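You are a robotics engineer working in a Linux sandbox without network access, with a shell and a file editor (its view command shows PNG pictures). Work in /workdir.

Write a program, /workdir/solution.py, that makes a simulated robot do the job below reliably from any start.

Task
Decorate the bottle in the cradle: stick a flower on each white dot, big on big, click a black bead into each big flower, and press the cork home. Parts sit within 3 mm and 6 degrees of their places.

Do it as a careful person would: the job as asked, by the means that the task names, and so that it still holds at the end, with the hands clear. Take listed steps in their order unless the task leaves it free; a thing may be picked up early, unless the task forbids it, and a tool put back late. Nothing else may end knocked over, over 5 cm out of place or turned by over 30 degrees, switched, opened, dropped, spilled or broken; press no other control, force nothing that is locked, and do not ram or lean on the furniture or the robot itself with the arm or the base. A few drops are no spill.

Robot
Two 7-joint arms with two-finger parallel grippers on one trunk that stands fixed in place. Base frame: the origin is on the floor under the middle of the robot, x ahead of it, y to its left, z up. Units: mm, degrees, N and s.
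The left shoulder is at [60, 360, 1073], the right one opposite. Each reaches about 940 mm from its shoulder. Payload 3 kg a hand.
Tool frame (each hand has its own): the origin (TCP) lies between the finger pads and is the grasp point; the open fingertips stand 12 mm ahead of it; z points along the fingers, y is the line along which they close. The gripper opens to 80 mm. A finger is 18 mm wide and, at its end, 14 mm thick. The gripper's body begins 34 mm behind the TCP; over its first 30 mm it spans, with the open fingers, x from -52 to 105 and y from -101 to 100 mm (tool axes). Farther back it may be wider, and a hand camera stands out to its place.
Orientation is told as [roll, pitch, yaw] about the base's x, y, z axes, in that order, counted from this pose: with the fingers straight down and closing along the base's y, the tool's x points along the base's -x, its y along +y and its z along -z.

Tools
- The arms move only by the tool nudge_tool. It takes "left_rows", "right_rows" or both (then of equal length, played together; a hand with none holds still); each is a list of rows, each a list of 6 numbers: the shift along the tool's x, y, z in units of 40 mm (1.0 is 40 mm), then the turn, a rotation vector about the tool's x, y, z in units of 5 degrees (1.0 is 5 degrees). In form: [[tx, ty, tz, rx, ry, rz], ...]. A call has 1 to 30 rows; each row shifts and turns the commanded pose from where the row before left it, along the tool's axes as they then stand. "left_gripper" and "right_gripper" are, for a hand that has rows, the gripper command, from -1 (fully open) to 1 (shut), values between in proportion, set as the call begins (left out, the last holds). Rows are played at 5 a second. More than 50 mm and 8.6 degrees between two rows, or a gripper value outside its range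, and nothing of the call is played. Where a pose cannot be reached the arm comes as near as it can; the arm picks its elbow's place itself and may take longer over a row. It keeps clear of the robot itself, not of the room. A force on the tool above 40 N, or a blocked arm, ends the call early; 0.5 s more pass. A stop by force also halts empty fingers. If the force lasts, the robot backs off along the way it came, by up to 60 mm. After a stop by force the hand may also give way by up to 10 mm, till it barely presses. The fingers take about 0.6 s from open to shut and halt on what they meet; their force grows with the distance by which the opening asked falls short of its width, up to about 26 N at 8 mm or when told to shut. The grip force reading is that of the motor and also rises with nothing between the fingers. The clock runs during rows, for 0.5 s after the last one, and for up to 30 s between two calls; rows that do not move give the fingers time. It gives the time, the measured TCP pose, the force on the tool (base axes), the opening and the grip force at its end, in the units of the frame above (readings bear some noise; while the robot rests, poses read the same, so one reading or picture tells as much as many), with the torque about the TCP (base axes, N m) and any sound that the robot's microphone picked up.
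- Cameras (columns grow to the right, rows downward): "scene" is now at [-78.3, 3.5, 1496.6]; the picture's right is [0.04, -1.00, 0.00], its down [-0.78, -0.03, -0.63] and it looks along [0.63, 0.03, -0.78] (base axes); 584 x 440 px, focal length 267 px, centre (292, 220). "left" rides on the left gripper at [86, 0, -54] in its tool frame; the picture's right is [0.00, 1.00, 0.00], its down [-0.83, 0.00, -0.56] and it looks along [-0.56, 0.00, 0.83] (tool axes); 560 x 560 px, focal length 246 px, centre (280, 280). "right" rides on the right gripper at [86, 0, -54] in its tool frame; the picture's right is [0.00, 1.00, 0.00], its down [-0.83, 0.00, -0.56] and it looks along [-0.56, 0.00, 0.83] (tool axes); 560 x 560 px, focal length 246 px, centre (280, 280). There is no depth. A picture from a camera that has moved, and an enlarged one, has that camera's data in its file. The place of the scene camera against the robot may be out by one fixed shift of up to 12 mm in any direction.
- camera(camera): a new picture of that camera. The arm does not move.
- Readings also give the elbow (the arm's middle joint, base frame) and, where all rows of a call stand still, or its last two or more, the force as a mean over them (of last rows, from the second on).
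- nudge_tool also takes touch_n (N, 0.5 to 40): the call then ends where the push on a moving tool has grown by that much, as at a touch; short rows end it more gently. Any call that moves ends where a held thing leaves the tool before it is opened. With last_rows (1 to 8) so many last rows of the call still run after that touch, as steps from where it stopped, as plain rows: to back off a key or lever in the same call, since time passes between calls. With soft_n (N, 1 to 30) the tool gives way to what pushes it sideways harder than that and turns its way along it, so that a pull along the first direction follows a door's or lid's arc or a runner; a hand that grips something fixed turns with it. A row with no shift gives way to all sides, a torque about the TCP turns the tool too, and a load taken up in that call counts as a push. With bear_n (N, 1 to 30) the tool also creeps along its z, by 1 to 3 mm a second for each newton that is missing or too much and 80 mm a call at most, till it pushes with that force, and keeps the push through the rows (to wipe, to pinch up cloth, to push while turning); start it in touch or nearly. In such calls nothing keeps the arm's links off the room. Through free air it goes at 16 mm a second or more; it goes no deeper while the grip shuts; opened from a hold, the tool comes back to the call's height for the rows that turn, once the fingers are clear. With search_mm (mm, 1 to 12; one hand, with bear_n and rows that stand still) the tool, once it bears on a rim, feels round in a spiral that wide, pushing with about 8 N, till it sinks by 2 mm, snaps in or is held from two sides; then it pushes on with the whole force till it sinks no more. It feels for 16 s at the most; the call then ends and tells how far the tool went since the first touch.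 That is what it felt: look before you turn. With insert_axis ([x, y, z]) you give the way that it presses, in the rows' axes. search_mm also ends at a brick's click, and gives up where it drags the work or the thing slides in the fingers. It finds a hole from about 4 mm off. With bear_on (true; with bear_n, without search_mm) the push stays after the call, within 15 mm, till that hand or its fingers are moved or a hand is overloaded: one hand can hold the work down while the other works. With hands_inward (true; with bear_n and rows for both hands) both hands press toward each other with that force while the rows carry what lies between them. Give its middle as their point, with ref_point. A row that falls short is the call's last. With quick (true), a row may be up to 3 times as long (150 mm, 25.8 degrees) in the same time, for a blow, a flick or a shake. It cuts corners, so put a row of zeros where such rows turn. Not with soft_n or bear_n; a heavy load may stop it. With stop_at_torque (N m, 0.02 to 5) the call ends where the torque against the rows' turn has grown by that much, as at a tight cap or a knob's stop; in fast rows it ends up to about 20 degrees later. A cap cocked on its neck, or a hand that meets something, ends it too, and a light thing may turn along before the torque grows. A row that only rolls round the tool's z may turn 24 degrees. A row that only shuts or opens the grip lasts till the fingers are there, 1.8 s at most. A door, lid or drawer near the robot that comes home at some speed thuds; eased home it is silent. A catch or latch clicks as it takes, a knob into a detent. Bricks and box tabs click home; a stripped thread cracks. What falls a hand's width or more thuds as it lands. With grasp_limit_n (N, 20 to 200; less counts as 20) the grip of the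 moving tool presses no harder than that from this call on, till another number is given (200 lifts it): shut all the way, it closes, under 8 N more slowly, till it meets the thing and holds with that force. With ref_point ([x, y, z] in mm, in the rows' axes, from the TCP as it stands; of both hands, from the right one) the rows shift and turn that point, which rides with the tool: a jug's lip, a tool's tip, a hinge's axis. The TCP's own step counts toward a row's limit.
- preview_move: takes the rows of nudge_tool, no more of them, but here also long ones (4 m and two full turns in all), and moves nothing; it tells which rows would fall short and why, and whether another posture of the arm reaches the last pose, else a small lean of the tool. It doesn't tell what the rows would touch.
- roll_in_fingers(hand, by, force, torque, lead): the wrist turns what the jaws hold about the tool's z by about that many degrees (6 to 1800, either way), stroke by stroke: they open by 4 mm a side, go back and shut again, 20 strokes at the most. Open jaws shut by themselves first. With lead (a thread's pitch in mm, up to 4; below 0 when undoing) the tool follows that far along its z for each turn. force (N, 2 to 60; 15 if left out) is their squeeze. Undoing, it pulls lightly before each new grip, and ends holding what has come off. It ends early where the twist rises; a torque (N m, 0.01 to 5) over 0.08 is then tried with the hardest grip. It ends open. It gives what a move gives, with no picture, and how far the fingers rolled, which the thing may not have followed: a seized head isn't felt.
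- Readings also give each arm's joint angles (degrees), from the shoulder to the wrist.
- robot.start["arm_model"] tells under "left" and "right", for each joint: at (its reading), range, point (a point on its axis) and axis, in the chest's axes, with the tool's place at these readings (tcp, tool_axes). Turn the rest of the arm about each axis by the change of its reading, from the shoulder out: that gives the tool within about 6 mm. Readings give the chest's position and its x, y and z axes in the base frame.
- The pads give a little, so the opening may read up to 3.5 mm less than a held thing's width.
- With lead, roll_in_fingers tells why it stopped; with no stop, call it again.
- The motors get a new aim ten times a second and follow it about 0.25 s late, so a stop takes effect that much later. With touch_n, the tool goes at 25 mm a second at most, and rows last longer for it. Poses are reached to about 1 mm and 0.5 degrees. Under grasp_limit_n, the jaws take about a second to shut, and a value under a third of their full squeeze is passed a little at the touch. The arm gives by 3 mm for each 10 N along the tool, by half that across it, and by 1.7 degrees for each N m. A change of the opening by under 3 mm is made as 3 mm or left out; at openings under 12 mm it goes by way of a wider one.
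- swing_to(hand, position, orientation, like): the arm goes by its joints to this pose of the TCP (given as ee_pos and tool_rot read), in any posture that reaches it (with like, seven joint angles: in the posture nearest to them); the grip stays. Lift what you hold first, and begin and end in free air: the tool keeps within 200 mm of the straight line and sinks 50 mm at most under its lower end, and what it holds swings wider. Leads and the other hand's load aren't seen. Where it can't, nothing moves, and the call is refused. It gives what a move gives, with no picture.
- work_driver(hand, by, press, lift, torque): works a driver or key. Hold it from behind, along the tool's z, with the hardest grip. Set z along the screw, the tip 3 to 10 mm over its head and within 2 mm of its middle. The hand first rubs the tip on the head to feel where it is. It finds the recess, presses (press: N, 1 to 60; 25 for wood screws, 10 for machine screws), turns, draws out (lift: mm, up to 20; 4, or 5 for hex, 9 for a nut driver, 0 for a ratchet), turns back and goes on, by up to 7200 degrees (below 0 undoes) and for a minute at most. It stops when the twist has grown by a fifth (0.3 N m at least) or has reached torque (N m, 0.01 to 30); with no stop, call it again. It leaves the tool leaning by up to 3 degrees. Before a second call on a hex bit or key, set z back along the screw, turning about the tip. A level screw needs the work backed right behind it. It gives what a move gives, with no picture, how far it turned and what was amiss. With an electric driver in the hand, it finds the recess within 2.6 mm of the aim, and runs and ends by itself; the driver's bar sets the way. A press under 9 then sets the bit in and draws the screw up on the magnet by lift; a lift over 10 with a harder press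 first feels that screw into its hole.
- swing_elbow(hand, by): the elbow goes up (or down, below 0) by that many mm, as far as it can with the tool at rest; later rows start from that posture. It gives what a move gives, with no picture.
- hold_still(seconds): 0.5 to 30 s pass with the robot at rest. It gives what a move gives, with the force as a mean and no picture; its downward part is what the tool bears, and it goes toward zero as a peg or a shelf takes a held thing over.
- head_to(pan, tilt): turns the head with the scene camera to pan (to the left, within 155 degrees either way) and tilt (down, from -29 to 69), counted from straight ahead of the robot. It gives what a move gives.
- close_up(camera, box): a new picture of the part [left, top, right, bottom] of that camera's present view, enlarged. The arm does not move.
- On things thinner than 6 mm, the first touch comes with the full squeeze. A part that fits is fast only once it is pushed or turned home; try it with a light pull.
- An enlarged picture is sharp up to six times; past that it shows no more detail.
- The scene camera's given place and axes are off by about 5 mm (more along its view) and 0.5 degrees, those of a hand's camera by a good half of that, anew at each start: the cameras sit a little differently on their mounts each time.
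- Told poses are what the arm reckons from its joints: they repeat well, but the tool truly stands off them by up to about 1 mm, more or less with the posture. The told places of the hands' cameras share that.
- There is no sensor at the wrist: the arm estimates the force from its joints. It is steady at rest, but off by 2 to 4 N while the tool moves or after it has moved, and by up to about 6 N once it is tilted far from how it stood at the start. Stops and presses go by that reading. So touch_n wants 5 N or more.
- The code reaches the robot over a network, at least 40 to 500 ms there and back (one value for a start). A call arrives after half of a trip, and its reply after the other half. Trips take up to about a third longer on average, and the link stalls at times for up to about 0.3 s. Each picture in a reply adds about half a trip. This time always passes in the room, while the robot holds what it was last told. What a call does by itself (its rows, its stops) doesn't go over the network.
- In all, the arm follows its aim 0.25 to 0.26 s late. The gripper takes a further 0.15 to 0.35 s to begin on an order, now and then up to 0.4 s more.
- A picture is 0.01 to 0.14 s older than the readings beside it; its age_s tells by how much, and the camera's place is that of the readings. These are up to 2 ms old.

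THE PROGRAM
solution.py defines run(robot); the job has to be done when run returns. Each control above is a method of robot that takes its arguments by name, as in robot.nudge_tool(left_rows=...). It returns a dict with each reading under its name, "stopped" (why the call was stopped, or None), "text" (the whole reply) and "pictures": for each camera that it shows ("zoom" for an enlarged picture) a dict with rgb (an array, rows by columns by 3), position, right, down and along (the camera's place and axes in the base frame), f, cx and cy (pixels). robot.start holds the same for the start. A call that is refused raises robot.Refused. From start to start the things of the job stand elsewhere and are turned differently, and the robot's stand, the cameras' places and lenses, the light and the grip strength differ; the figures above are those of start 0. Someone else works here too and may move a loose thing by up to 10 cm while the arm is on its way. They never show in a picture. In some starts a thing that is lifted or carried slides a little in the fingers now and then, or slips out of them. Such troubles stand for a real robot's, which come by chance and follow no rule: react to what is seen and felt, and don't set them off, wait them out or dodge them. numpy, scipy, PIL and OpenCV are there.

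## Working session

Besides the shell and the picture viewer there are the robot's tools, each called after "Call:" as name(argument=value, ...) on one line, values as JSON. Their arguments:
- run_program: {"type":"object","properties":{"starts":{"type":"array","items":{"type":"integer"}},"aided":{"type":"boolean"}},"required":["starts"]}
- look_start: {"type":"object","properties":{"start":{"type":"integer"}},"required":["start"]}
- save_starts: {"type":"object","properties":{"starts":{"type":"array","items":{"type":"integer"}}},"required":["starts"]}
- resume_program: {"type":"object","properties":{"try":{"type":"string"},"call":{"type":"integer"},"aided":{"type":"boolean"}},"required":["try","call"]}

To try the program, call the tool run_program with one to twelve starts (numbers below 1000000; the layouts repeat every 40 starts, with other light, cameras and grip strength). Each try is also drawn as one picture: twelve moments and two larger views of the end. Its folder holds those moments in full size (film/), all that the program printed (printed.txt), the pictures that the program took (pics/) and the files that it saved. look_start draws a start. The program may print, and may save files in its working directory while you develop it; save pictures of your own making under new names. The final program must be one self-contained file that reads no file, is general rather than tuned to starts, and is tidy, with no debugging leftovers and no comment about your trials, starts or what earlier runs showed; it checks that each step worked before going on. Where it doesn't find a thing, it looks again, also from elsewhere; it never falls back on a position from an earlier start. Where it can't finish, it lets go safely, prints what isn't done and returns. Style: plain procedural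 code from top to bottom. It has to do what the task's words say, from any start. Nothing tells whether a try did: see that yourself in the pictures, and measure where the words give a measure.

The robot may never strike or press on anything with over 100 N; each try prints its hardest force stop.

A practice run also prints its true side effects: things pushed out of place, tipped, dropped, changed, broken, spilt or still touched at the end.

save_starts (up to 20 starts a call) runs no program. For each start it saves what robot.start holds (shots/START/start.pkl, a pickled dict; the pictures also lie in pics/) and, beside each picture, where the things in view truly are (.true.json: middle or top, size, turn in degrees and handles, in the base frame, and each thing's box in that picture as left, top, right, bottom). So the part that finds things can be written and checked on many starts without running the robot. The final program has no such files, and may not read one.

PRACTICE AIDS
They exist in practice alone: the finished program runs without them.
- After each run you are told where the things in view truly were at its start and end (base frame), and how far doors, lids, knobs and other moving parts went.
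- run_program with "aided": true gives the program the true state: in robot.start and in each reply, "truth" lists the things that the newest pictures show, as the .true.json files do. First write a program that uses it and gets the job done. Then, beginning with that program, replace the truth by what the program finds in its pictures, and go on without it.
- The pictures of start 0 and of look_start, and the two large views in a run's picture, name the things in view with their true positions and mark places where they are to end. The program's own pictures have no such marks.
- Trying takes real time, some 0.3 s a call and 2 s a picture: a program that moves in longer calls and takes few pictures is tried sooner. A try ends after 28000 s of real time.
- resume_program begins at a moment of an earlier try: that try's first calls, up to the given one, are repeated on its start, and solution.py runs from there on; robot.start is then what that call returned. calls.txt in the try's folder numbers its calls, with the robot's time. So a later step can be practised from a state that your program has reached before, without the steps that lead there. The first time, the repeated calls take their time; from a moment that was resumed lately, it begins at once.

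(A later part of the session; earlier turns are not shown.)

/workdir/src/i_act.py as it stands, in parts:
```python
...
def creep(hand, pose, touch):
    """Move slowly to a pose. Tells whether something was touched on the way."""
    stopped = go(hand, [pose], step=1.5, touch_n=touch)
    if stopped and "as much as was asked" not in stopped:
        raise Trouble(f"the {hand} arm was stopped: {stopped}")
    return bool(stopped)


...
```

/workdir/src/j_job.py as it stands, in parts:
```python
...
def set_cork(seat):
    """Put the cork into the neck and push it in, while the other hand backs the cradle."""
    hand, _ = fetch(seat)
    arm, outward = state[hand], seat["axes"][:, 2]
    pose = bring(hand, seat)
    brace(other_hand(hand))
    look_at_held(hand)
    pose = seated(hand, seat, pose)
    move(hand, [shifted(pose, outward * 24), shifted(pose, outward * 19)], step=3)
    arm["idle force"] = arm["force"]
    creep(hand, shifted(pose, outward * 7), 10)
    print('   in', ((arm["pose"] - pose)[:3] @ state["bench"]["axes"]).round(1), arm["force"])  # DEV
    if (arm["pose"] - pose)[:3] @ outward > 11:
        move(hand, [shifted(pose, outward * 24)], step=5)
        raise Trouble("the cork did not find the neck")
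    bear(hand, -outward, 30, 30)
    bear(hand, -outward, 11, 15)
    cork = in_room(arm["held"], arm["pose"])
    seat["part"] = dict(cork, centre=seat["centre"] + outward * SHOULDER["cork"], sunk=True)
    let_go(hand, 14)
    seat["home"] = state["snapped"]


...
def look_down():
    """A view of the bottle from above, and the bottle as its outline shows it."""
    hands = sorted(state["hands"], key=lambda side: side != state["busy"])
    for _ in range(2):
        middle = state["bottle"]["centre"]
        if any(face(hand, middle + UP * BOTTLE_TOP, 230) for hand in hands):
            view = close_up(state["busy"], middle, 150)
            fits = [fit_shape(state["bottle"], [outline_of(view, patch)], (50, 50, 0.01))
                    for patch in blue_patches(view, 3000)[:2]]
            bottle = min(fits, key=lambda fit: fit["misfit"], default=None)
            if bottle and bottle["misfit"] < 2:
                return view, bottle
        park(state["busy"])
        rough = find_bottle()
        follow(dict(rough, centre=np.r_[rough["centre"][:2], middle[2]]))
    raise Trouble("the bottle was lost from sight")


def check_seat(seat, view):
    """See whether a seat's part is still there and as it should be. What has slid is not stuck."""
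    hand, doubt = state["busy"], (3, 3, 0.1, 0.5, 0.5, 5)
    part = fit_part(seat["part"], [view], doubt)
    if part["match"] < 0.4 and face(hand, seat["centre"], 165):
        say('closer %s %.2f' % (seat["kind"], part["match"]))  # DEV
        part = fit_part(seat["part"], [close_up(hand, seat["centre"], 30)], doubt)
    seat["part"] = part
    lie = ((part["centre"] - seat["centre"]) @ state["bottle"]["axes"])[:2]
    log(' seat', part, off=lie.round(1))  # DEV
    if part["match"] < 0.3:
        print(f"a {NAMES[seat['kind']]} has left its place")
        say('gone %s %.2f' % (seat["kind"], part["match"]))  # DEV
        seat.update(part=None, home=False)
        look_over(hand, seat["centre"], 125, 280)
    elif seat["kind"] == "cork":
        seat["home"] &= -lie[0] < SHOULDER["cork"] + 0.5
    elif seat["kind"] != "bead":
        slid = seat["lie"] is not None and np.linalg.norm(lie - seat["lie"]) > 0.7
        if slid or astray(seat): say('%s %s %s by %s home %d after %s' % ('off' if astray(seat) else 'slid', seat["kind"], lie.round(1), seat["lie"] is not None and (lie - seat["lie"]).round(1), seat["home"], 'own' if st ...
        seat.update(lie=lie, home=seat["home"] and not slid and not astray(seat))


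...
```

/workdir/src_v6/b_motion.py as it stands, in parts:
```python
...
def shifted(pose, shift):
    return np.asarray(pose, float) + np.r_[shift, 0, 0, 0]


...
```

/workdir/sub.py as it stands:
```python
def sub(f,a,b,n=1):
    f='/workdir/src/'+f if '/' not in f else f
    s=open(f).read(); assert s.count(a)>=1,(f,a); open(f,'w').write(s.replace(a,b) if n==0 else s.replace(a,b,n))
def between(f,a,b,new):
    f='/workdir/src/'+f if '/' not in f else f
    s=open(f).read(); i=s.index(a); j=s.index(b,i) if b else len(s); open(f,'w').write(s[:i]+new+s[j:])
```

```bash
cd /workdir; grep -n "SEAT cork" runs/044_start5/log.txt; awk '/SEAT cork/{f=1} f' runs/044_start5/log.txt | cut -c1-200 | head -150
```

```text
320:SEAT cork [-101.    2.    0.] try 0 t 850
346:SEAT cork [-101.    3.    0.] try 1 t 943
382:SEAT cork [-102.    1.    0.] try 2 t 1062
SEAT cork [-101.    2.    0.] try 0 t 850
   parked right [-15 -50  -7 152  -5  78 -19]
  fit p112 cork [-226    6   -5] tilt 91 m 0.75 err [ 1.2 -0.6 -0.1] tt 90
  plan left [476  98 786   0   0 -45] op 37 cost 2.7 c [0. 0. 2.]
  hover p114 cork [-227    6   -5] tilt 90 m 0.86 err [ 0.9 -0.3  0.5] tt 90
   at grip [-0.1  0.5  0.4  0.1  0.  -0. ]
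  held p115 cork [-142    2    6] tilt 90 m 0.78 err [1.  0.5 0.5] tt 90 c [-0.6 -0.   2.3] d [-0.1 -0.  -0.1] dang 0.2
   brace [ 728. -160.  786.    0.   30.  -45.]
  held p116 cork [-142    2    6] tilt 90 m 0.77 err [1.1 0.2 0.4] tt 90 c [-0.6  0.1  2.2] d [-0.1  0.1 -0.1] dang 0.0
   in [-13.8   0.4   0.7] [-0.8  0.8  0.1]
the cork did not find the neck
# ! fill: the cork did not find the neck
   parked right [ -3 -52 -16 152 -13  79 -11]
   parked left [-10 -50 -11 152  -9  78 -15]
  check p117 [1.7 2.4 0. ] yaw -0.4 misfit 0.81 paint 0.98 left [13 38 19 85 21 61 77]
   TRUE bottle [-0.5 -0.6  0.9] tilt 90 yaw 45.0
   seat p117 big [-12 -19  26] tilt 2 m 0.90 err [ 0.7 -0.6 -0.8] tt 0 off [-0.1  0.2]
   seat p117 big [ 1 25 26] tilt 1 m 0.82 err [ 1.6 -0.5 -0.8] tt 0 off [-1.5 -0.7]
   seat p117 big [33 -5 26] tilt 1 m 0.86 err [ 1.8 -0.4 -0.6] tt 0 off [-0.8  0.7]
   seat p117 small [49 30 26] tilt 1 m 0.71 err [ 1.3 -0.5 -0.6] tt 0 off [0.1 1.5]
   seat p117 small [ 68 -24  26] tilt 1 m 0.64 err [ 1.6 -1.1 -0.6] tt 0 off [-0.6  0.4]
   seat p117 small [81 10 26] tilt 1 m 0.71 err [ 2.5 -0.9 -0.6] tt 0 off [ 0.7 -0.2]
   seat p117 bead [ 1 25 36] tilt 1 m 0.86 err [ 1.7 -0.3 -1.3] tt 0 off [-1.3 -0. ]
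   seat p117 bead [33 -5 36] tilt 1 m 0.86 err [ 1.9 -0.6 -1.2] tt 0 off [ 0.  -0.1]
   seat p117 bead [-12 -19  36] tilt 1 m 0.86 err [ 0.6 -0.5 -1.4] tt 0 off [-0.1 -0. ]
   parked left [  4 -53 -21 152 -17  80  -6]
SEAT cork [-101.    3.    0.] try 1 t 943
  fit p120 cork [-51 -99 -17] tilt 147 m 0.28 err [ 2.7 -1.3 -4.6] tt 90
   parked right [ -8 -50 -12 152  -9  78 -14]
   parked left [ 10 -56 -26 151 -21  82  -2]
  fit p127 cork [ -58 -101   -6] tilt 90 m 0.84 err [-0.1  0.  -0.2] tt 90
  plan left [517 -93 789   0 -10 -43] op 37 cost 4.5 c [-1.   0.   4.7]
   parked right [  2 -53 -19 151 -16  80  -7]
  hover p129 cork [ -59 -100   -5] tilt 90 m 0.85 err [ 1.1 -0.6  0.4] tt 90
   at grip [ 0.2 -0.1 -0.5  0.   0.  -0. ]
  held p130 cork [-142    3    6] tilt 90 m 0.64 err [ 0.7 -0.7  0.2] tt 90 c [-1.   0.2  4.1] d [-0.   0.2 -0.1] dang 0.3
   brace [ 728. -160.  786.    0.   30.  -45.]
  held p131 cork [-142    4    6] tilt 90 m 0.67 err [ 0.9 -0.5  0.4] tt 90 c [-0.9  0.2  4.2] d [0.1 0.1 0.1] dang 0.1
   in [-7.2  0.6  0.5] [-2.1  1.9 -2.6]
     push 0.0 [549.3  21.2 794.5] [-1.2 -0.5 -1.5] False
     push 2.1 [550.6  19.5 794.4] [-1.5  0.4 -0.8] False
     push 5.8 [553.4  17.1 795.2] [-2.2 -1.5  1.7] False
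     push 6.2 [553.5  16.7 794.8] [-7.2  5.2  2.5] False
     push 9.2 [555.6  14.5 794.5] [-6.6  5.6  3.3] False
     push 10.8 [556.9  13.5 794.8] [-9.9  8.4  4.4] False
     push 12.9 [558.4  12.  794.5] [-11.7   9.9   3.5] False
   SOUND heard: snap snap
     push 0.0 [560.3  10.2 795.3] [-11.7  10.4   3.1] True
     push 0.1 [560.3  10.1 795.3] [-8.3  7.9  2.1] True
   parked right [ 12 -56 -27 151 -22  82  -1]
  check p132 [9.4 2.3 0. ] yaw -0.7 misfit 1.04 paint 0.97 left [ 42  35   4  89 -38  60 -74]
   TRUE bottle [-1.1 -0.5  0.9] tilt 90 yaw 45.0
   seat p132 big [-14 -22  26] tilt 2 m 0.83 err [ 1.  -1.1 -0.8] tt 0 off [-0.1  0. ]
   seat p132 big [-1 22 26] tilt 1 m 0.94 err [ 0.9 -0.2 -0.8] tt 0 off [-1.5 -1. ]
   seat p132 big [32 -8 26] tilt 1 m 0.85 err [ 1.  -1.2 -0.6] tt 0 off [-0.7  0.5]
   seat p132 small [48 28 26] tilt 1 m 0.77 err [ 1.6 -1.4 -0.6] tt 0 off [0.2 1.3]
   seat p132 small [ 66 -27  26] tilt 1 m 0.53 err [ 1.5 -1.7 -0.6] tt 0 off [-0.8  0.3]
   seat p132 small [80  7 26] tilt 2 m 0.58 err [ 1.6 -0.9 -0.6] tt 0 off [ 0.7 -0.4]
   seat p132 bead [-1 22 36] tilt 1 m 0.92 err [ 0.9 -0.1 -1.3] tt 0 off [-1.3 -0.4]
   seat p132 bead [32 -8 36] tilt 1 m 0.80 err [ 1.  -1.5 -1.2] tt 0 off [ 0.1 -0.6]
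   seat p132 bead [-14 -22  36] tilt 1 m 0.86 err [ 0.7 -1.1 -1.4] tt 0 off [-0.1 -0.4]
   seat p132 cork [-113    1    0] tilt 90 m 0.71 err [ 0.4 -0.1 -0.9] tt 90 off [-10.2  -0.4]
SEAT cork [-102.    1.    0.] try 2 t 1062
   brace [ 736. -165.  786.    0.   30.  -45.]
   press pose [ 543.6   26.8  796.    -0.9   30.  -225.8]
     push 0.0 [544.4  25.6 795.4] [-0.1  0.1  0.1] False
     push 1.1 [544.9  24.6 795.2] [-4.2  4.   0.3] False
     push 3.5 [546.9  23.1 795.3] [-3.5  4.8 -1.4] False
     push 6.3 [548.7  21.  795.1] [-3.8  4.7  0.5] False
     push 9.3 [550.8  18.9 795.5] [-5.4  6.4 -0.3] False
     push 11.0 [552.1  17.8 794.9] [-8.4  8.8 -1.3] False
     push 13.0 [553.2  16.  794. ] [-9.3 10.4 -0.4] False
     push 15.1 [555.1  15.  794.1] [-13.8  13.4  -0.4] False
     push 16.7 [556.2  13.8 794.1] [-16.1  14.9  -0.5] False
     push 18.6 [557.2  12.1 792.9] [-16.9  17.9  -1. ] False
     push 20.4 [558.7  11.  793.2] [-19.7  20.6  -1.5] False
     push 21.6 [559.7  10.4 792.7] [-20.8  22.5  -0.5] False
     push 22.6 [560.3   9.5 792.7] [-21.1  23.2  -1. ] False
     push 22.8 [560.5   9.5 792.3] [-22.4  23.3   0. ] False
   pressed 23.1 False
   parked right [-129   82  136  147  -46  106   28]
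# swing right [-129   82  136  147  -46  106   28] away False
   swung right [-24 -49   0 152   0  77 -24] [ 330. -480. 1130.    0.    0.   -0.]
  check p133 [12.6  0.2  0. ] yaw -0.7 misfit 1.03 paint 0.97 left [  -8   33   44  112  -54   20 -147]
   TRUE bottle [-1.  -0.8  0.9] tilt 90 yaw 45.0
   seat p133 big [-14 -22  26] tilt 2 m 0.89 err [ 1.  -0.6 -0.9] tt 0 off [-0.2  0.1]
   seat p133 big [-1 22 26] tilt 1 m 0.90 err [ 1.1 -0.8 -0.8] tt 0 off [-1.6 -0.8]
   seat p133 big [31 -8 26] tilt 1 m 0.86 err [ 1.  -0.8 -0.6] tt 0 off [-0.8  0.6]
   seat p133 small [48 28 26] tilt 1 m 0.83 err [ 1.6 -1.1 -0.6] tt 0 off [0.1 1.4]
   seat p133 small [ 66 -27  26] tilt 1 m 0.70 err [ 1.5 -1.4 -0.6] tt 0 off [-0.8  0.3]
   seat p133 small [80  7 26] tilt 2 m 0.73 err [ 2.7 -1.6 -0.6] tt 0 off [ 0.6 -0.2]
   seat p133 bead [-1 22 36] tilt 1 m 0.90 err [ 1.1 -0.6 -1.3] tt 0 off [-1.4 -0.2]
   seat p133 bead [32 -8 36] tilt 1 m 0.88 err [ 1.1 -1.  -1.2] tt 0 off [-0.1 -0.4]
   seat p133 bead [-14 -22  36] tilt 1 m 0.87 err [ 0.8 -0.6 -1.4] tt 0 off [-0.2 -0.2]
   seat p133 cork [-112    1    0] tilt 90 m 0.69 err [ 0.8  0.1 -0.9] tt 90 off [-9.9 -0.3]
   parked left [-34 -50   8 153   6  77 -30]
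Done: every part is in its place.
# HOME 1111111111 tries [1, 1, 1, 2, 1, 1, 1, 1, 1, 3] real 1141
# FINAL bi 0.4 z26 t0, bi 0.8 z26 t0, bi 1.3 z26 t0, sm 1.9 z26 t0, sm 1.0 z26 t0, sm 1.6 z26 t0, be 1.3 z34 t0, be 0.4 z34 t0, be 0.8 z34 t0, cork [-103.9    0.7    0. ] t90 y180
36.0 [589. -19. 790.   0. -10. -45.] [589. -20. 791.  -0. -10. -45.]
10 None 36.0 [591. -21. 825.  -0.  -5. -45.] [592. -23. 825.   0.  -5. -45.] [-5.4  6.7 -2.6]
20 None 36.0 [601. -31. 858.   0.  -0. -45.] [600. -31. 858.   0.  -0. -45.] [-6.   6.3 -2.1]
30 None 36.0 [612. -43. 889.  -0.   5. -45.] [612. -43. 888.  -0.   5. -45.] [-5.6  8.8  0.4]
40 None 36.4 [626. -58. 916.   0.  10. -45.] [626. -57. 915.   0.  10. -45.] [-5.5  8.   1.9]
50 None 36.4 [642. -73. 938.  -0.  16. -45.] [644. -75. 938.   0.  15. -45.] [-8.5  7.4  0.5]
60 None 36.4 [650. -81. 945.   0.  17. -45.] [664. -95. 957.  -0.  20. -45.] [-6.7  7.5  0.6]
   SOUND heard: thud thud
# TILT None None [55, 55, 55, 55, 55, 55, 35] big v-21 HELD, big v-7 HELD, big v23 HELD, small v7 HELD, small v28 HELD, small v-25 HELD
```

```bash
cd /workdir; for d in runs/0[34]*; do [ -f $d/log.txt ] && grep -H "seat p[0-9]* cork" $d/log.txt | sed 's/runs\///; s/\/log.txt://' | cut -c1-150; done | tail -50; grep -ho "cork \[-[0-9. -]*\]" runs/0[34]*/out.txt | sort | uniq -c
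```

```text
036_start38   seat p285 cork [-115    2    0] tilt 90 m 0.67 err [ 0.3 -0.2 -0.9] tt 90 off [-8.9  0.1]
036_start38   seat p296 cork [-116    1    0] tilt 91 m 0.70 err [-0.   0.5 -0.9] tt 90 off [-9.  0.]
036_start38   seat p304 cork [-117    1    0] tilt 91 m 0.70 err [ 0.2  0.3 -0.7] tt 90 off [-9.5 -0. ]
036_start38   seat p315 cork [-118    3    0] tilt 91 m 0.66 err [ 0.2  0.7 -0.7] tt 90 off [-9.5 -0. ]
043_start13   seat p147 cork [-112    0    0] tilt 90 m 0.66 err [-0.2  0.2 -0.7] tt 90 off [-9.4 -0.1]
043_start16   seat p364 cork [-111   -1    0] tilt 90 m 0.69 err [ 0.1  0.  -0.5] tt 90 off [-8.8  0.2]
043_start24   seat p520 cork [-111   -3    0] tilt 90 m 0.73 err [-1.1 -0.9 -0. ] tt 90 off [-8.6  0.1]
043_start24   seat p521 cork [-111   -2    0] tilt 90 m 0.69 err [-0.8  0.  -0. ] tt 90 off [-8.5  0.2]
043_start31   seat p143 cork [-111    0    0] tilt 90 m 0.65 err [-0.4 -0.8 -0.5] tt 90 off [-8.6 -0.2]
043_start39   seat p133 cork [-111    0    0] tilt 90 m 0.65 err [ 0.1 -1.  -0.4] tt 90 off [-8.5 -0.1]
043_start39   seat p134 cork [-111    0    0] tilt 90 m 0.75 err [ 0.2  0.3 -0.1] tt 90 off [-9.4 -0.1]
043_start9   seat p130 cork [-112    0    0] tilt 90 m 0.69 err [ 0.3 -0.  -0.8] tt 90 off [-9.2 -0.2]
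044_start12   seat p136 cork [-112    0    0] tilt 90 m 0.67 err [-0.5 -0.5 -1. ] tt 90 off [-9.6  0.4]
044_start16   seat p126 cork [-112   -2    0] tilt 90 m 0.69 err [ 0.5  0.4 -0.7] tt 90 off [-9.2 -0.1]
044_start2   seat p145 cork [-112    0    0] tilt 90 m 0.74 err [ 0.4  1.1 -1.4] tt 90 off [-9.8  0. ]
044_start2   seat p146 cork [-112    1    0] tilt 90 m 0.72 err [ 1.1  1.1 -1.4] tt 90 off [-9.9 -0.1]
044_start2   seat p147 cork [-112    1    0] tilt 90 m 0.68 err [ 0.7  0.9 -1.4] tt 90 off [-9.7 -0.1]
044_start39   seat p172 cork [-111    0    0] tilt 90 m 0.64 err [ 0.8 -0.4 -0.3] tt 90 off [-8.3  0.1]
044_start5   seat p132 cork [-113    1    0] tilt 90 m 0.71 err [ 0.4 -0.1 -0.9] tt 90 off [-10.2  -0.4]
044_start5   seat p133 cork [-112    1    0] tilt 90 m 0.69 err [ 0.8  0.1 -0.9] tt 90 off [-9.9 -0.3]
044_start7   seat p148 cork [-112    0    0] tilt 90 m 0.73 err [ 0.1  0.7 -0.6] tt 90 off [-9.2  0.1]
044_start7   seat p149 cork [-112    1    0] tilt 90 m 0.68 err [ 0.6  0.8 -0.6] tt 90 off [-9.2  0.1]
044_start7   seat p156 cork [-111    0    0] tilt 90 m 0.64 err [ 0.2  0.9 -1. ] tt 90 off [-9.3 -0.1]
045_start10   seat p135 cork [-112    0    0] tilt 90 m 0.73 err [-0.6  0.3 -0.8] tt 90 off [-9.6 -0.4]
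045_start10   seat p142 cork [-112    0    0] tilt 90 m 0.75 err [-0.7  0.4 -0.8] tt 90 off [-9.7 -0.3]
045_start10   seat p149 cork [-112    0    0] tilt 90 m 0.76 err [-0.9  0.3 -0.8] tt 90 off [-9.7 -0.4]
045_start10   seat p156 cork [-112    0    0] tilt 90 m 0.75 err [-0.8  0.5 -0.8] tt 90 off [-9.7 -0.4]
045_start11   seat p127 cork [-112    0    0] tilt 90 m 0.69 err [-0.1 -0.4 -0.5] tt 90 off [-9.1  0. ]
045_start11   seat p128 cork [-112    0    0] tilt 90 m 0.69 err [-0.2 -0.5 -0.5] tt 90 off [-9.1  0.1]
045_start15   seat p138 cork [-112    0    0] tilt 89 m 0.68 err [ 0.   1.3 -0.9] tt 90 off [-9.8 -0.1]
045_start3   seat p136 cork [-113    0    0] tilt 90 m 0.70 err [-0.8  0.5 -1. ] tt 90 off [-10.   -0.2]
045_start3   seat p143 cork [-112   -1    0] tilt 90 m 0.69 err [-1.3 -0.1 -0.5] tt 90 off [-8.8  0.1]
045_start3   seat p150 cork [-112   -1    0] tilt 90 m 0.68 err [-1.2 -0.1 -0.5] tt 90 off [-8.9  0.1]
045_start3   seat p159 cork [-112    0    0] tilt 90 m 0.70 err [ 0.  -0.1 -1. ] tt 90 off [-9.8 -0.1]
045_start3   seat p166 cork [-112   -1    0] tilt 90 m 0.68 err [-0.9  0.  -0.5] tt 90 off [-9.  0.]
045_start3   seat p167 cork [-112   -1    0] tilt 90 m 0.69 err [-1.1 -0.  -0.5] tt 90 off [-9.1  0. ]
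045_start3   seat p176 cork [-112   -1    0] tilt 90 m 0.68 err [-1.   0.1 -0.5] tt 90 off [-9.  0.]
045_start3   seat p177 cork [-112    0    0] tilt 90 m 0.63 err [ 0.2 -0.6 -1. ] tt 90 off [-9.8 -0.1]
045_start3   seat p178 cork [-112    1    0] tilt 90 m 0.61 err [-0.5 -0.6 -1. ] tt 90 off [-10.   -0.1]
045_start3   seat p184 cork [-113    1    0] tilt 91 m 0.65 err [-0.6 -0.4 -1. ] tt 90 off [-9.8 -0. ]
045_start3   seat p195 cork [-112    0    0] tilt 91 m 0.70 err [-1.  -0.6 -0.5] tt 90 off [-9.  0.]
045_start3   seat p202 cork [-112    0    0] tilt 91 m 0.67 err [-0.8 -0.6 -0.5] tt 90 off [-8.9  0. ]
045_start3   seat p203 cork [-112    0    0] tilt 91 m 0.69 err [-1.  -0.6 -0.5] tt 90 off [-9.1 -0. ]
045_start4   seat p130 cork [-111   -1    0] tilt 90 m 0.61 err [ 0.  -0.9 -0.3] tt 90 off [-8.2  0.1]
045_start4   seat p132 cork [-111   -1    0] tilt 90 m 0.60 err [ 0.1 -0.8 -0.3] tt 90 off [-8.3  0.2]
045_start4   seat p133 cork [-111   -1    0] tilt 90 m 0.58 err [-0.  -0.8 -0.3] tt 90 off [-8.3  0.2]
045_start8   seat p126 cork [-112    0    0] tilt 90 m 0.65 err [-0.1  0.8 -0.9] tt 90 off [-9.6  0.2]
045_start8   seat p127 cork [-112    0    0] tilt 90 m 0.71 err [-0.1  0.4 -0.9] tt 90 off [-9.6  0.1]
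045_start8   seat p134 cork [-112    0    0] tilt 90 m 0.66 err [-0.4  0.9 -0.9] tt 90 off [-9.6  0.1]
045_start8   seat p141 cork [-112    0    0] tilt 90 m 0.67 err [-0.2  0.5 -0.9] tt 90 off [-9.4  0.1]
      1 cork [-103.3    0.8    0. ]
      1 cork [-103.3   -0.6    0. ]
      7 cork [-103.9    0.7    0. ]
      2 cork [-103.9    1.1    0. ]
      1 cork [-103.9   -0.7    0. ]
      1 cork [-103.9   -1.1    0. ]
      1 cork [-104.     0.6    0. ]
      2 cork [-104.    -0.2    0. ]
      1 cork [-104.    -0.6    0. ]
      4 cork [-104.    0.    0.]
      1 cork [-104.   -1.    0.]
      1 cork [-104.1    0.5    0. ]
      1 cork [-104.7    1.     0. ]
      5 cork [-104.7   -0.     0. ]
      1 cork [-105.    -0.8    0. ]
      1 cork [-105.    0.    0.]
      1 cork [-105.    1.    0.]
      1 cork [-1316.   -320.3  -775. ]
      1 cork [-210.7   11.4   -6. ]
      1 cork [-214.3   -2.5   -6. ]
      1 cork [-214.7   12.5   -6. ]
      1 cork [-217.8    4.2   -6. ]
```

```bash
cd /workdir; for d in runs/04[345]*; do echo $d; awk '/SEAT cork/{f=1} f' $d/log.txt | grep "^   in \|push\|SOUND\|check p" | cut -c1-90 | head -24; done 2>/dev/null | head -230
```

```text
runs/043_start13
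   in [-6.8 -0.6  0.2] [ 0.6 -1.  -0.5]
     push 0.0 [512.5 196.4 792.5] [-0.6 -0.1  1.2] False
     push 2.9 [514.8 194.6 792.5] [-0.9 -0.4  1.2] False
     push 5.7 [516.7 192.5 793.4] [-0.7 -0.3  1.8] False
     push 6.2 [517.  192.1 792.5] [-6.4  4.8  2.9] False
     push 7.9 [518.7 191.4 792.7] [-7.9  8.1  1.8] False
     push 9.7 [519.8 190.  792.5] [-9.3 11.   1.9] False
   SOUND heard: snap snap
     push 0.0 [521.3 188.6 793. ] [-12.2  13.5   3.7] True
     push 0.1 [521.3 188.5 793. ] [-5.3  8.2  0. ] True
  check p147 [5.5 1.5 0. ] yaw 0.0 misfit 0.55 paint 0.99 left [  9  39  29  82 -29  93 -1
runs/043_start16
   in [-6.2 -0.2  0. ] [1.  0.8 0.1]
     push 0.0 [751.5  77.6 793.3] [-1.2  0.  -0.6] False
     push 2.3 [751.3  75.3 793.4] [-1.1 -0.4 -0.8] False
     push 5.3 [751.5  72.3 793.5] [-0.7  1.6  0.4] False
     push 6.4 [751.5  71.2 793.5] [-0.6  4.6  0.3] False
     push 7.3 [752.1  70.3 793.5] [-1.6  9.2  1.2] False
     push 9.1 [752.2  68.5 793.5] [-1.9 11.2  2. ] False
     push 10.2 [752.7  67.4 793.2] [-2.3 13.7  2.4] False
   SOUND heard: snap snap
     push 0.0 [752.7  64.4 793.8] [-0.9 14.3  1.7] True
     push -0.0 [752.7  64.4 793.7] [ 0.5 12.3  0.4] True
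  check p364 [5.3 2.7 0. ] yaw 0.5 misfit 0.52 paint 0.99 left [  37   42   -2   80  -33  
   SOUND heard: thud thud
runs/043_start24
   in [-7.3  0.6 -0.4] [-0.8  0.6  1.4]
     push 0.0 [702.  327.4 792.3] [-0.2 -0.2  0.1] False
     push 2.3 [701.6 325.1 792.3] [1.4 1.3 2.1] False
     push 6.0 [701.5 321.4 792.7] [-0.2 -0.6  0.9] False
     push 7.5 [701.7 319.9 792.7] [-0.8  1.9  2.3] False
     push 7.8 [701.8 319.6 792.8] [0.1 6.9 2.4] False
     push 10.6 [702.2 316.8 792.9] [-0.9  9.1  1.1] False
     push 12.0 [701.9 315.4 792.9] [ 0.6 11.8  0.8] False
     push 13.7 [702.  313.7 792.8] [ 0.4 14.9  0.9] False
     push 14.9 [702.1 312.5 792.7] [ 0.7 16.4  1. ] False
   SOUND heard: snap snap
     push 0.0 [702.5 310.3 793.1] [-1.4 18.4  4. ] True
     push 0.1 [702.5 310.2 793.2] [-0.5 15.4  3.4] True
     push 0.1 [702.4 310.2 793.2] [ 1.2 11.8  1.3] True
  check p520 [ 5.6 -0.4  0. ] yaw 1.4 misfit 0.44 paint 0.99 left [ 12  32  13  93 -39  70
     push 0.0 [691.  170.7 845.3] [-0.3 -0.2 -0.4] False
     push 0.1 [691.2 170.7 845.2] [-2.   0.2  5.2] False
     push 0.2 [691.2 170.5 845.1] [-1.9  0.8 10.3] False
     push 0.3 [691.5 170.4 845. ] [-3.4  0.2 15.7] False
     push 0.0 [691.8 170.4 845.3] [-3.2  0.1 15.6] False
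     push 0.0 [691.7 170.4 845.3] [-2.1  0.4 17.1] False
  check p521 [-0.1  0.3  0. ] yaw 1.3 misfit 0.41 paint 0.99 left [ 13  32  13  93 -38  70
runs/043_start31
   in [-6.1 -0.1  0.7] [-0.1  2.6  1.2]
     push 0.0 [850.  175.9 796.6] [-1.1  1.5  0.6] False
     push 2.2 [850.  173.7 796.5] [-1.2  0.5 -0.2] False
     push 5.3 [849.8 170.6 796.4] [-1.   0.8 -0.1] False
     push 6.1 [850.7 169.8 796.3] [-1.   3.8 -0.5] False
     push 7.6 [850.5 168.3 796.1] [-0.4  7.4 -1.3] False
     push 10.3 [850.7 165.6 796.2] [-1.   8.5 -0.6] False
     push 10.8 [850.5 165.1 796.1] [-1.3 11.7 -0.1] False
     push 12.5 [851.2 163.4 796.1] [-1.6 13.7  0.1] False
     push 14.0 [850.7 161.9 795.8] [-1.6 15.1  0.6] False
   SOUND heard: snap snap
     push 0.0 [851.  159.8 796.3] [-1.4 17.4  0.2] True
     push 0.0 [851.  159.8 796.3] [-0.3 14.2 -0.3] True
     push 0.0 [850.8 159.8 796.3] [ 1.  10.9 -1.2] True
  check p143 [7.4 1.1 0. ] yaw -0.1 misfit 0.41 paint 0.99 left [   4   48   25   77  -48 
runs/043_start39
   in [-7.5  0.1 -0. ] [-0.1  2.1 -0.9]
     push 0.0 [802.1  30.2 795. ] [ 2.1  1.2 -0.8] False
     push 2.7 [802.5  27.5 794.7] [ 1.6  0.8 -0.3] False
     push 6.7 [802.1  23.5 795.3] [ 0.5  1.4 -0.7] False
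     push 8.0 [802.3  22.2 795.4] [ 0.5  4.7 -0.4] False
     push 8.4 [802.8  21.8 795.2] [-3.1  9.2  0.8] False
     push 11.0 [803.3  19.2 795.3] [-1.6  9.7  0.5] False
     push 12.0 [803.5  18.2 795.1] [-2.1 13.3  1. ] False
     push 13.3 [803.8  16.9 795.2] [-2.  14.9  1.1] False
     push 15.2 [804.3  15.  795.4] [-1.8 17.5  1.3] False
   SOUND heard: snap snap
     push 0.0 [804.5  12.8 795.2] [-1.5 19.6  2.9] True
     push 0.0 [804.3  12.8 795.3] [ 0.9 13.6  1.4] True
     push -0.1 [804.3  12.9 795.3] [ 1.3 11.6  1. ] True
  check p133 [5.6 3.8 0. ] yaw -0.1 misfit 0.53 paint 0.99 left [  20   50   17   72  -33 
     push 0.0 [ 826.9 -143.6  835.4] [-0.2 -1.   0.3] False
     push 0.2 [ 826.8 -143.4  835.2] [-0.7 -1.6  4.7] False
     push 0.3 [ 827.4 -143.2  835.1] [-1.8 -2.   8.2] False
     push 0.4 [ 827.5 -143.1  835. ] [-2.3 -1.4 12.6] False
     push 0.5 [ 827.5 -143.1  834.9] [-0.8 -1.8 15. ] False
     push 0.5 [ 827.5 -143.1  834.9] [-1.7 -2.  16.4] False
  check p134 [0.9 0.3 0. ] yaw -0.0 misfit 0.72 paint 1.00 right [ 4 44 12 77 25 51 97]
runs/043_start9
   in [-7.5 -0.2  0.3] [-0.4  3.1  1.1]
     push 0.0 [476.6 231.5 792.8] [0.5 0.7 1.4] False
     push 3.0 [478.7 229.4 793.1] [1.4 1.1 2.4] False
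     push 5.6 [480.7 227.7 793.2] [0.5 0.7 1.9] False
     push 6.4 [481.5 227.3 793. ] [-5.7  5.   3.1] False
     push 8.4 [482.8 225.8 792.9] [-7.5  8.   3.1] False
     push 10.3 [484.5 224.8 793.2] [-9.6 10.4  3.6] False
   SOUND heard: snap snap
     push 0.0 [486.4 223.  793.6] [-8.9  9.6  2.9] True
     push 0.1 [486.5 223.  793.6] [-7.2  8.7  3.5] True
  check p130 [6.7 1.6 0. ] yaw -0.0 misfit 0.61 paint 0.99 left [ 38  27 -10  98 -11  82 -
runs/044_start12
   in [-6.5 -0.2  0.4] [-2.4 -0.2 -0.8]
     push 0.0 [584.   54.  792.3] [-0.9 -0.8  0.4] False
     push 2.9 [586.   51.9 792.4] [-0.2 -1.2  1. ] False
     push 5.4 [588.   50.4 792.9] [-1.1 -1.   0.6] False
     push 5.5 [588.2  50.4 792.7] [-6.9  4.8  2.9] False
     push 8.3 [590.3  48.5 792.7] [-10.    8.6   4.3] False
     push 10.4 [591.7  47.  792.5] [-13.5  11.5   5.9] False
   SOUND heard: snap snap
     push 0.0 [593.9  45.3 793.2] [-13.5  11.2   4.5] True
     push 0.0 [593.9  45.3 793.2] [-7.7  7.2  1.5] True
  check p136 [7.4 1.9 0. ] yaw 0.1 misfit 0.67 paint 0.99 left [ 11  42  41  87 -62  70 -6
runs/044_start16
   in [-7.  -0.6  1.1] [0.1 1.  1.6]
     push 0.0 [750.5  78.9 792.2] [-0.9 -0.3  0.9] False
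     push 2.3 [750.5  76.6 791.9] [-1.3 -0.4  0.9] False
     push 5.8 [750.3  73.1 792. ] [-0.5 -0.7  0.6] False
     push 7.5 [750.7  71.4 791.8] [-1.5  1.8  0.7] False
     push 7.7 [751.1  71.2 791.8] [-3.3  7.1  1.6] False
     push 10.5 [751.2  68.4 792. ] [-1.3  7.3  0.4] False
     push 11.7 [751.9  67.2 791.9] [-2.1 10.7  0.6] False
     push 13.6 [751.9  65.3 791.8] [-1.4 13.7  1.4] False
   SOUND heard: snap snap
     push 0.0 [752.2  63.  792.3] [-2.7 15.8  3. ] True
     push -0.0 [751.8  63.  792.3] [ 1.4 11.2  1.2] True
  check p126 [6.1 3.5 0. ] yaw 1.1 misfit 0.64 paint 0.99 left [ 26  43  13  79 -46  49 -9
   SOUND heard: thud thud
runs/044_start2
   in [-7.  -0.2  0.7] [0.4 0.3 0.2]
     push 0.0 [600.7 328.  792. ] [0.9 0.  1.8] False
     push 2.9 [601.1 325.1 792.2] [ 0.5 -0.5  0.7] False
     push 6.1 [601.  321.9 792.3] [ 0.2 -0.1  1.9] False
     push 6.5 [601.4 321.5 792.4] [-1.6  4.6  2.9] False
     push 6.8 [601.3 321.2 792.3] [-0.6 10.6  3.1] False
     push 9.2 [601.1 318.8 792.8] [ 0.4 12.2  2.1] False
     push 11.0 [601.  317.  792.6] [-0.6 14.9  2.1] False
     push 13.0 [600.9 315.  792.7] [ 0.  18.2  2.4] False
   SOUND heard: snap snap
     push 0.0 [601.  312.8 793. ] [ 0.6 19.4  3.4] True
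     push 0.1 [601.1 312.7 793. ] [ 0.5 13.5  2.1] True
     push 0.1 [601.  312.7 793. ] [ 0.8 11.3  2. ] True
  check p145 [4.8 1.  0. ] yaw 0.0 misfit 0.96 paint 0.99 left [ 26  22   0 106 -25  72 -4
     push 0.0 [622.1 156.1 834.5] [0.8 0.4 0.9] False
     push 0.1 [621.9 156.  834.4] [0.8 1.2 5.7] False
     push 0.3 [622.4 156.  834.2] [-0.2  0.2 10.9] False
     push 0.4 [622.5 156.  834.1] [-1.7  1.1 15.1] False
     push 0.5 [622.6 156.  834. ] [-2.4  1.4 17. ] False
  check p146 [-0.1  0.6  0. ] yaw -0.0 misfit 1.17 paint 0.99 left [17 33 -5 87  8 90 10]
     push 0.0 [623.1 156.4 834.7] [ 0.4 -0.1  0. ] False
     push 0.1 [623.1 156.4 834.6] [-1.1  0.6  5.5] False
     push 0.3 [623.4 156.4 834.4] [-3.5  1.7 11.5] False
     push 0.4 [623.4 156.3 834.3] [-2.9  2.4 14.5] False
runs/044_start39
   in [-7.9 -0.1 -0. ] [-1.4  0.  -1. ]
     push 0.0 [800.9  31.  795.6] [ 0.2 -1.6  1.4] False
     push 3.6 [801.1  27.4 795. ] [ 1.2 -2.1  0.9] False
     push 6.7 [801.6  24.3 795.4] [-0.9 -2.1  0.4] False
     push 8.8 [801.   22.2 795.6] [ 0.5  1.2 -0.2] False
     push 8.9 [802.2  22.1 795.7] [-1.8  6.6  0.8] False
     push 11.8 [802.2  19.2 795.6] [0.7 6.2 0.8] False
     push 13.3 [802.7  17.7 795.4] [-1.   8.4  0.3] False
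     push 14.6 [802.7  16.4 795.5] [ 0.1 11.   0.8] False
     push 16.7 [803.3  14.3 795.4] [-0.4 13.6  0.5] False
   SOUND heard: snap snap
     push 0.0 [803.7  12.  795.8] [-0.5 15.9  1.2] True
     push -0.0 [803.6  12.  795.8] [ 2.1 11.7  0. ] True
  check p172 [7.8 3.5 0. ] yaw 0.0 misfit 0.54 paint 0.99 left [  17   51   21   72  -37  
runs/044_start5
   in [-13.8   0.4   0.7] [-0.8  0.8  0.1]
  check p117 [1.7 2.4 0. ] yaw -0.4 misfit 0.81 paint 0.98 left [13 38 19 85 21 61 77]
   in [-7.2  0.6  0.5] [-2.1  1.9 -2.6]
     push 0.0 [549.3  21.2 794.5] [-1.2 -0.5 -1.5] False
     push 2.1 [550.6  19.5 794.4] [-1.5  0.4 -0.8] False
     push 5.8 [553.4  17.1 795.2] [-2.2 -1.5  1.7] False
     push 6.2 [553.5  16.7 794.8] [-7.2  5.2  2.5] False
     push 9.2 [555.6  14.5 794.5] [-6.6  5.6  3.3] False
     push 10.8 [556.9  13.5 794.8] [-9.9  8.4  4.4] False
     push 12.9 [558.4  12.  794.5] [-11.7   9.9   3.5] False
   SOUND heard: snap snap
     push 0.0 [560.3  10.2 795.3] [-11.7  10.4   3.1] True
     push 0.1 [560.3  10.1 795.3] [-8.3  7.9  2.1] True
  check p132 [9.4 2.3 0. ] yaw -0.7 misfit 1.04 paint 0.97 left [ 42  35   4  89 -38  60 -
     push 0.0 [544.4  25.6 795.4] [-0.1  0.1  0.1] False
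     push 1.1 [544.9  24.6 795.2] [-4.2  4.   0.3] False
     push 3.5 [546.9  23.1 795.3] [-3.5  4.8 -1.4] False
     push 6.3 [548.7  21.  795.1] [-3.8  4.7  0.5] False
     push 9.3 [550.8  18.9 795.5] [-5.4  6.4 -0.3] False
     push 11.0 [552.1  17.8 794.9] [-8.4  8.8 -1.3] False
     push 13.0 [553.2  16.  794. ] [-9.3 10.4 -0.4] False
     push 15.1 [555.1  15.  794.1] [-13.8  13.4  -0.4] False
     push 16.7 [556.2  13.8 794.1] [-16.1  14.9  -0.5] False
     push 18.6 [557.2  12.1 792.9] [-16.9  17.9  -1. ] False
runs/044_start7
   in [-6.7  0.8  0.6] [-0.7 -0.8 -2.7]
     push 0.0 [601.7 127.5 792.5] [0.  0.3 0.2] False
     push 2.5 [601.2 125.  792.5] [0.4 0.7 0.1] False
     push 6.0 [602.  121.5 792.7] [0.7 1.5 3. ] False
     push 6.4 [601.8 121.1 792.8] [1.3 6.8 2. ] False
     push 7.9 [602.6 119.6 792.8] [0.6 8.7 1.7] False
     push 10.3 [602.7 117.2 792.7] [ 1.9 11.9  1.9] False
     push 11.3 [602.9 116.2 792.8] [ 1.7 15.1  2.4] False
     push 12.7 [603.2 114.8 792.7] [ 1.2 17.4  3.4] False
   SOUND heard: snap snap
     push 0.0 [603.4 112.6 793.3] [-1.3 19.5  5.1] True
     push 0.0 [603.4 112.6 793.3] [ 0.6 14.5  3. ] True
     push 0.0 [603.4 112.6 793.3] [ 1.6 10.   0.3] True
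  check p148 [6. 3. 0.] yaw -0.0 misfit 0.56 paint 0.99 left [ 27  30  19  96 -42  70 -56]
     push 0.0 [623.  -44.  835.1] [ 0.8 -0.3  0.6] False
     push 0.2 [623.  -43.9 834.9] [-0.2 -1.3  5.3] False
     push 0.4 [623.1 -44.1 834.7] [-2.5  2.7 11.4] False
     push 0.5 [623.1 -44.2 834.6] [-3.4  1.8 14.7] False
     push 0.5 [623.  -44.2 834.6] [-1.3  1.4 16. ] False
     push 0.7 [623.1 -44.2 834.4] [-1.8  1.7 17.8] False
  check p149 [-0.2  0.4  0. ] yaw -0.0 misfit 0.71 paint 0.99 left [ 10  17  26 123 -58  2
     push 0.0 [625.  -44.1 834.4] [0.1 0.1 1.5] False
     push 0.0 [625.7 -43.8 834.4] [-0.1  0.   6.7] False
     push 0.1 [625.6 -43.6 834.3] [ 0.3 -0.2 11.8] False
runs/045_start10
   in [-11.3   0.2   0.5] [-0.4  0.   1.6]
  check p127 [1.2 0.  0. ] yaw -0.0 misfit 0.63 paint 0.99 left [-3 36 26 88  4 82 40]
   in [-6.7  0.   0.2] [-0.9  0.6  0. ]
     push 0.0 [512.1 196.1 792.6] [-1.7  0.6 -0.6] False
     push 3.0 [514.1 193.8 792.5] [-2.6  1.   2.3] False
     push 5.3 [515.8 192.3 792.8] [-3.9  1.8  2.5] False
     push 5.4 [515.8 192.1 792.7] [-7.7  6.4  3.9] False
     push 7.6 [517.2 190.5 792.7] [-9.8  8.5  5.2] False
     push 9.5 [518.6 189.2 792.7] [-11.6  10.3   4.2] False
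     push 11.9 [520.6 187.8 792.5] [-13.5  12.4   5.2] False
   SOUND heard: snap snap
     push 0.0 [522.  186.3 793.1] [-15.6  12.6   6.7] True
```

```bash
cd /workdir; cp -r src src_v7; cat > /tmp/e.py <<'E'
from sub import *
sub('src/j_job.py','''    creep(hand, shifted(pose, outward * 7), 10)
''','''    for _ in range(2):
        if not creep(hand, shifted(pose, outward * 7), 10):
            break
''')
sub('src/j_job.py','''SHOULDER["cork"] + 0.5''','''SHOULDER["cork"] + 2.2''')
E
PYTHONPATH=/workdir python3 /tmp/e.py; ./mk.sh ex23
```

```text
(no output)
```

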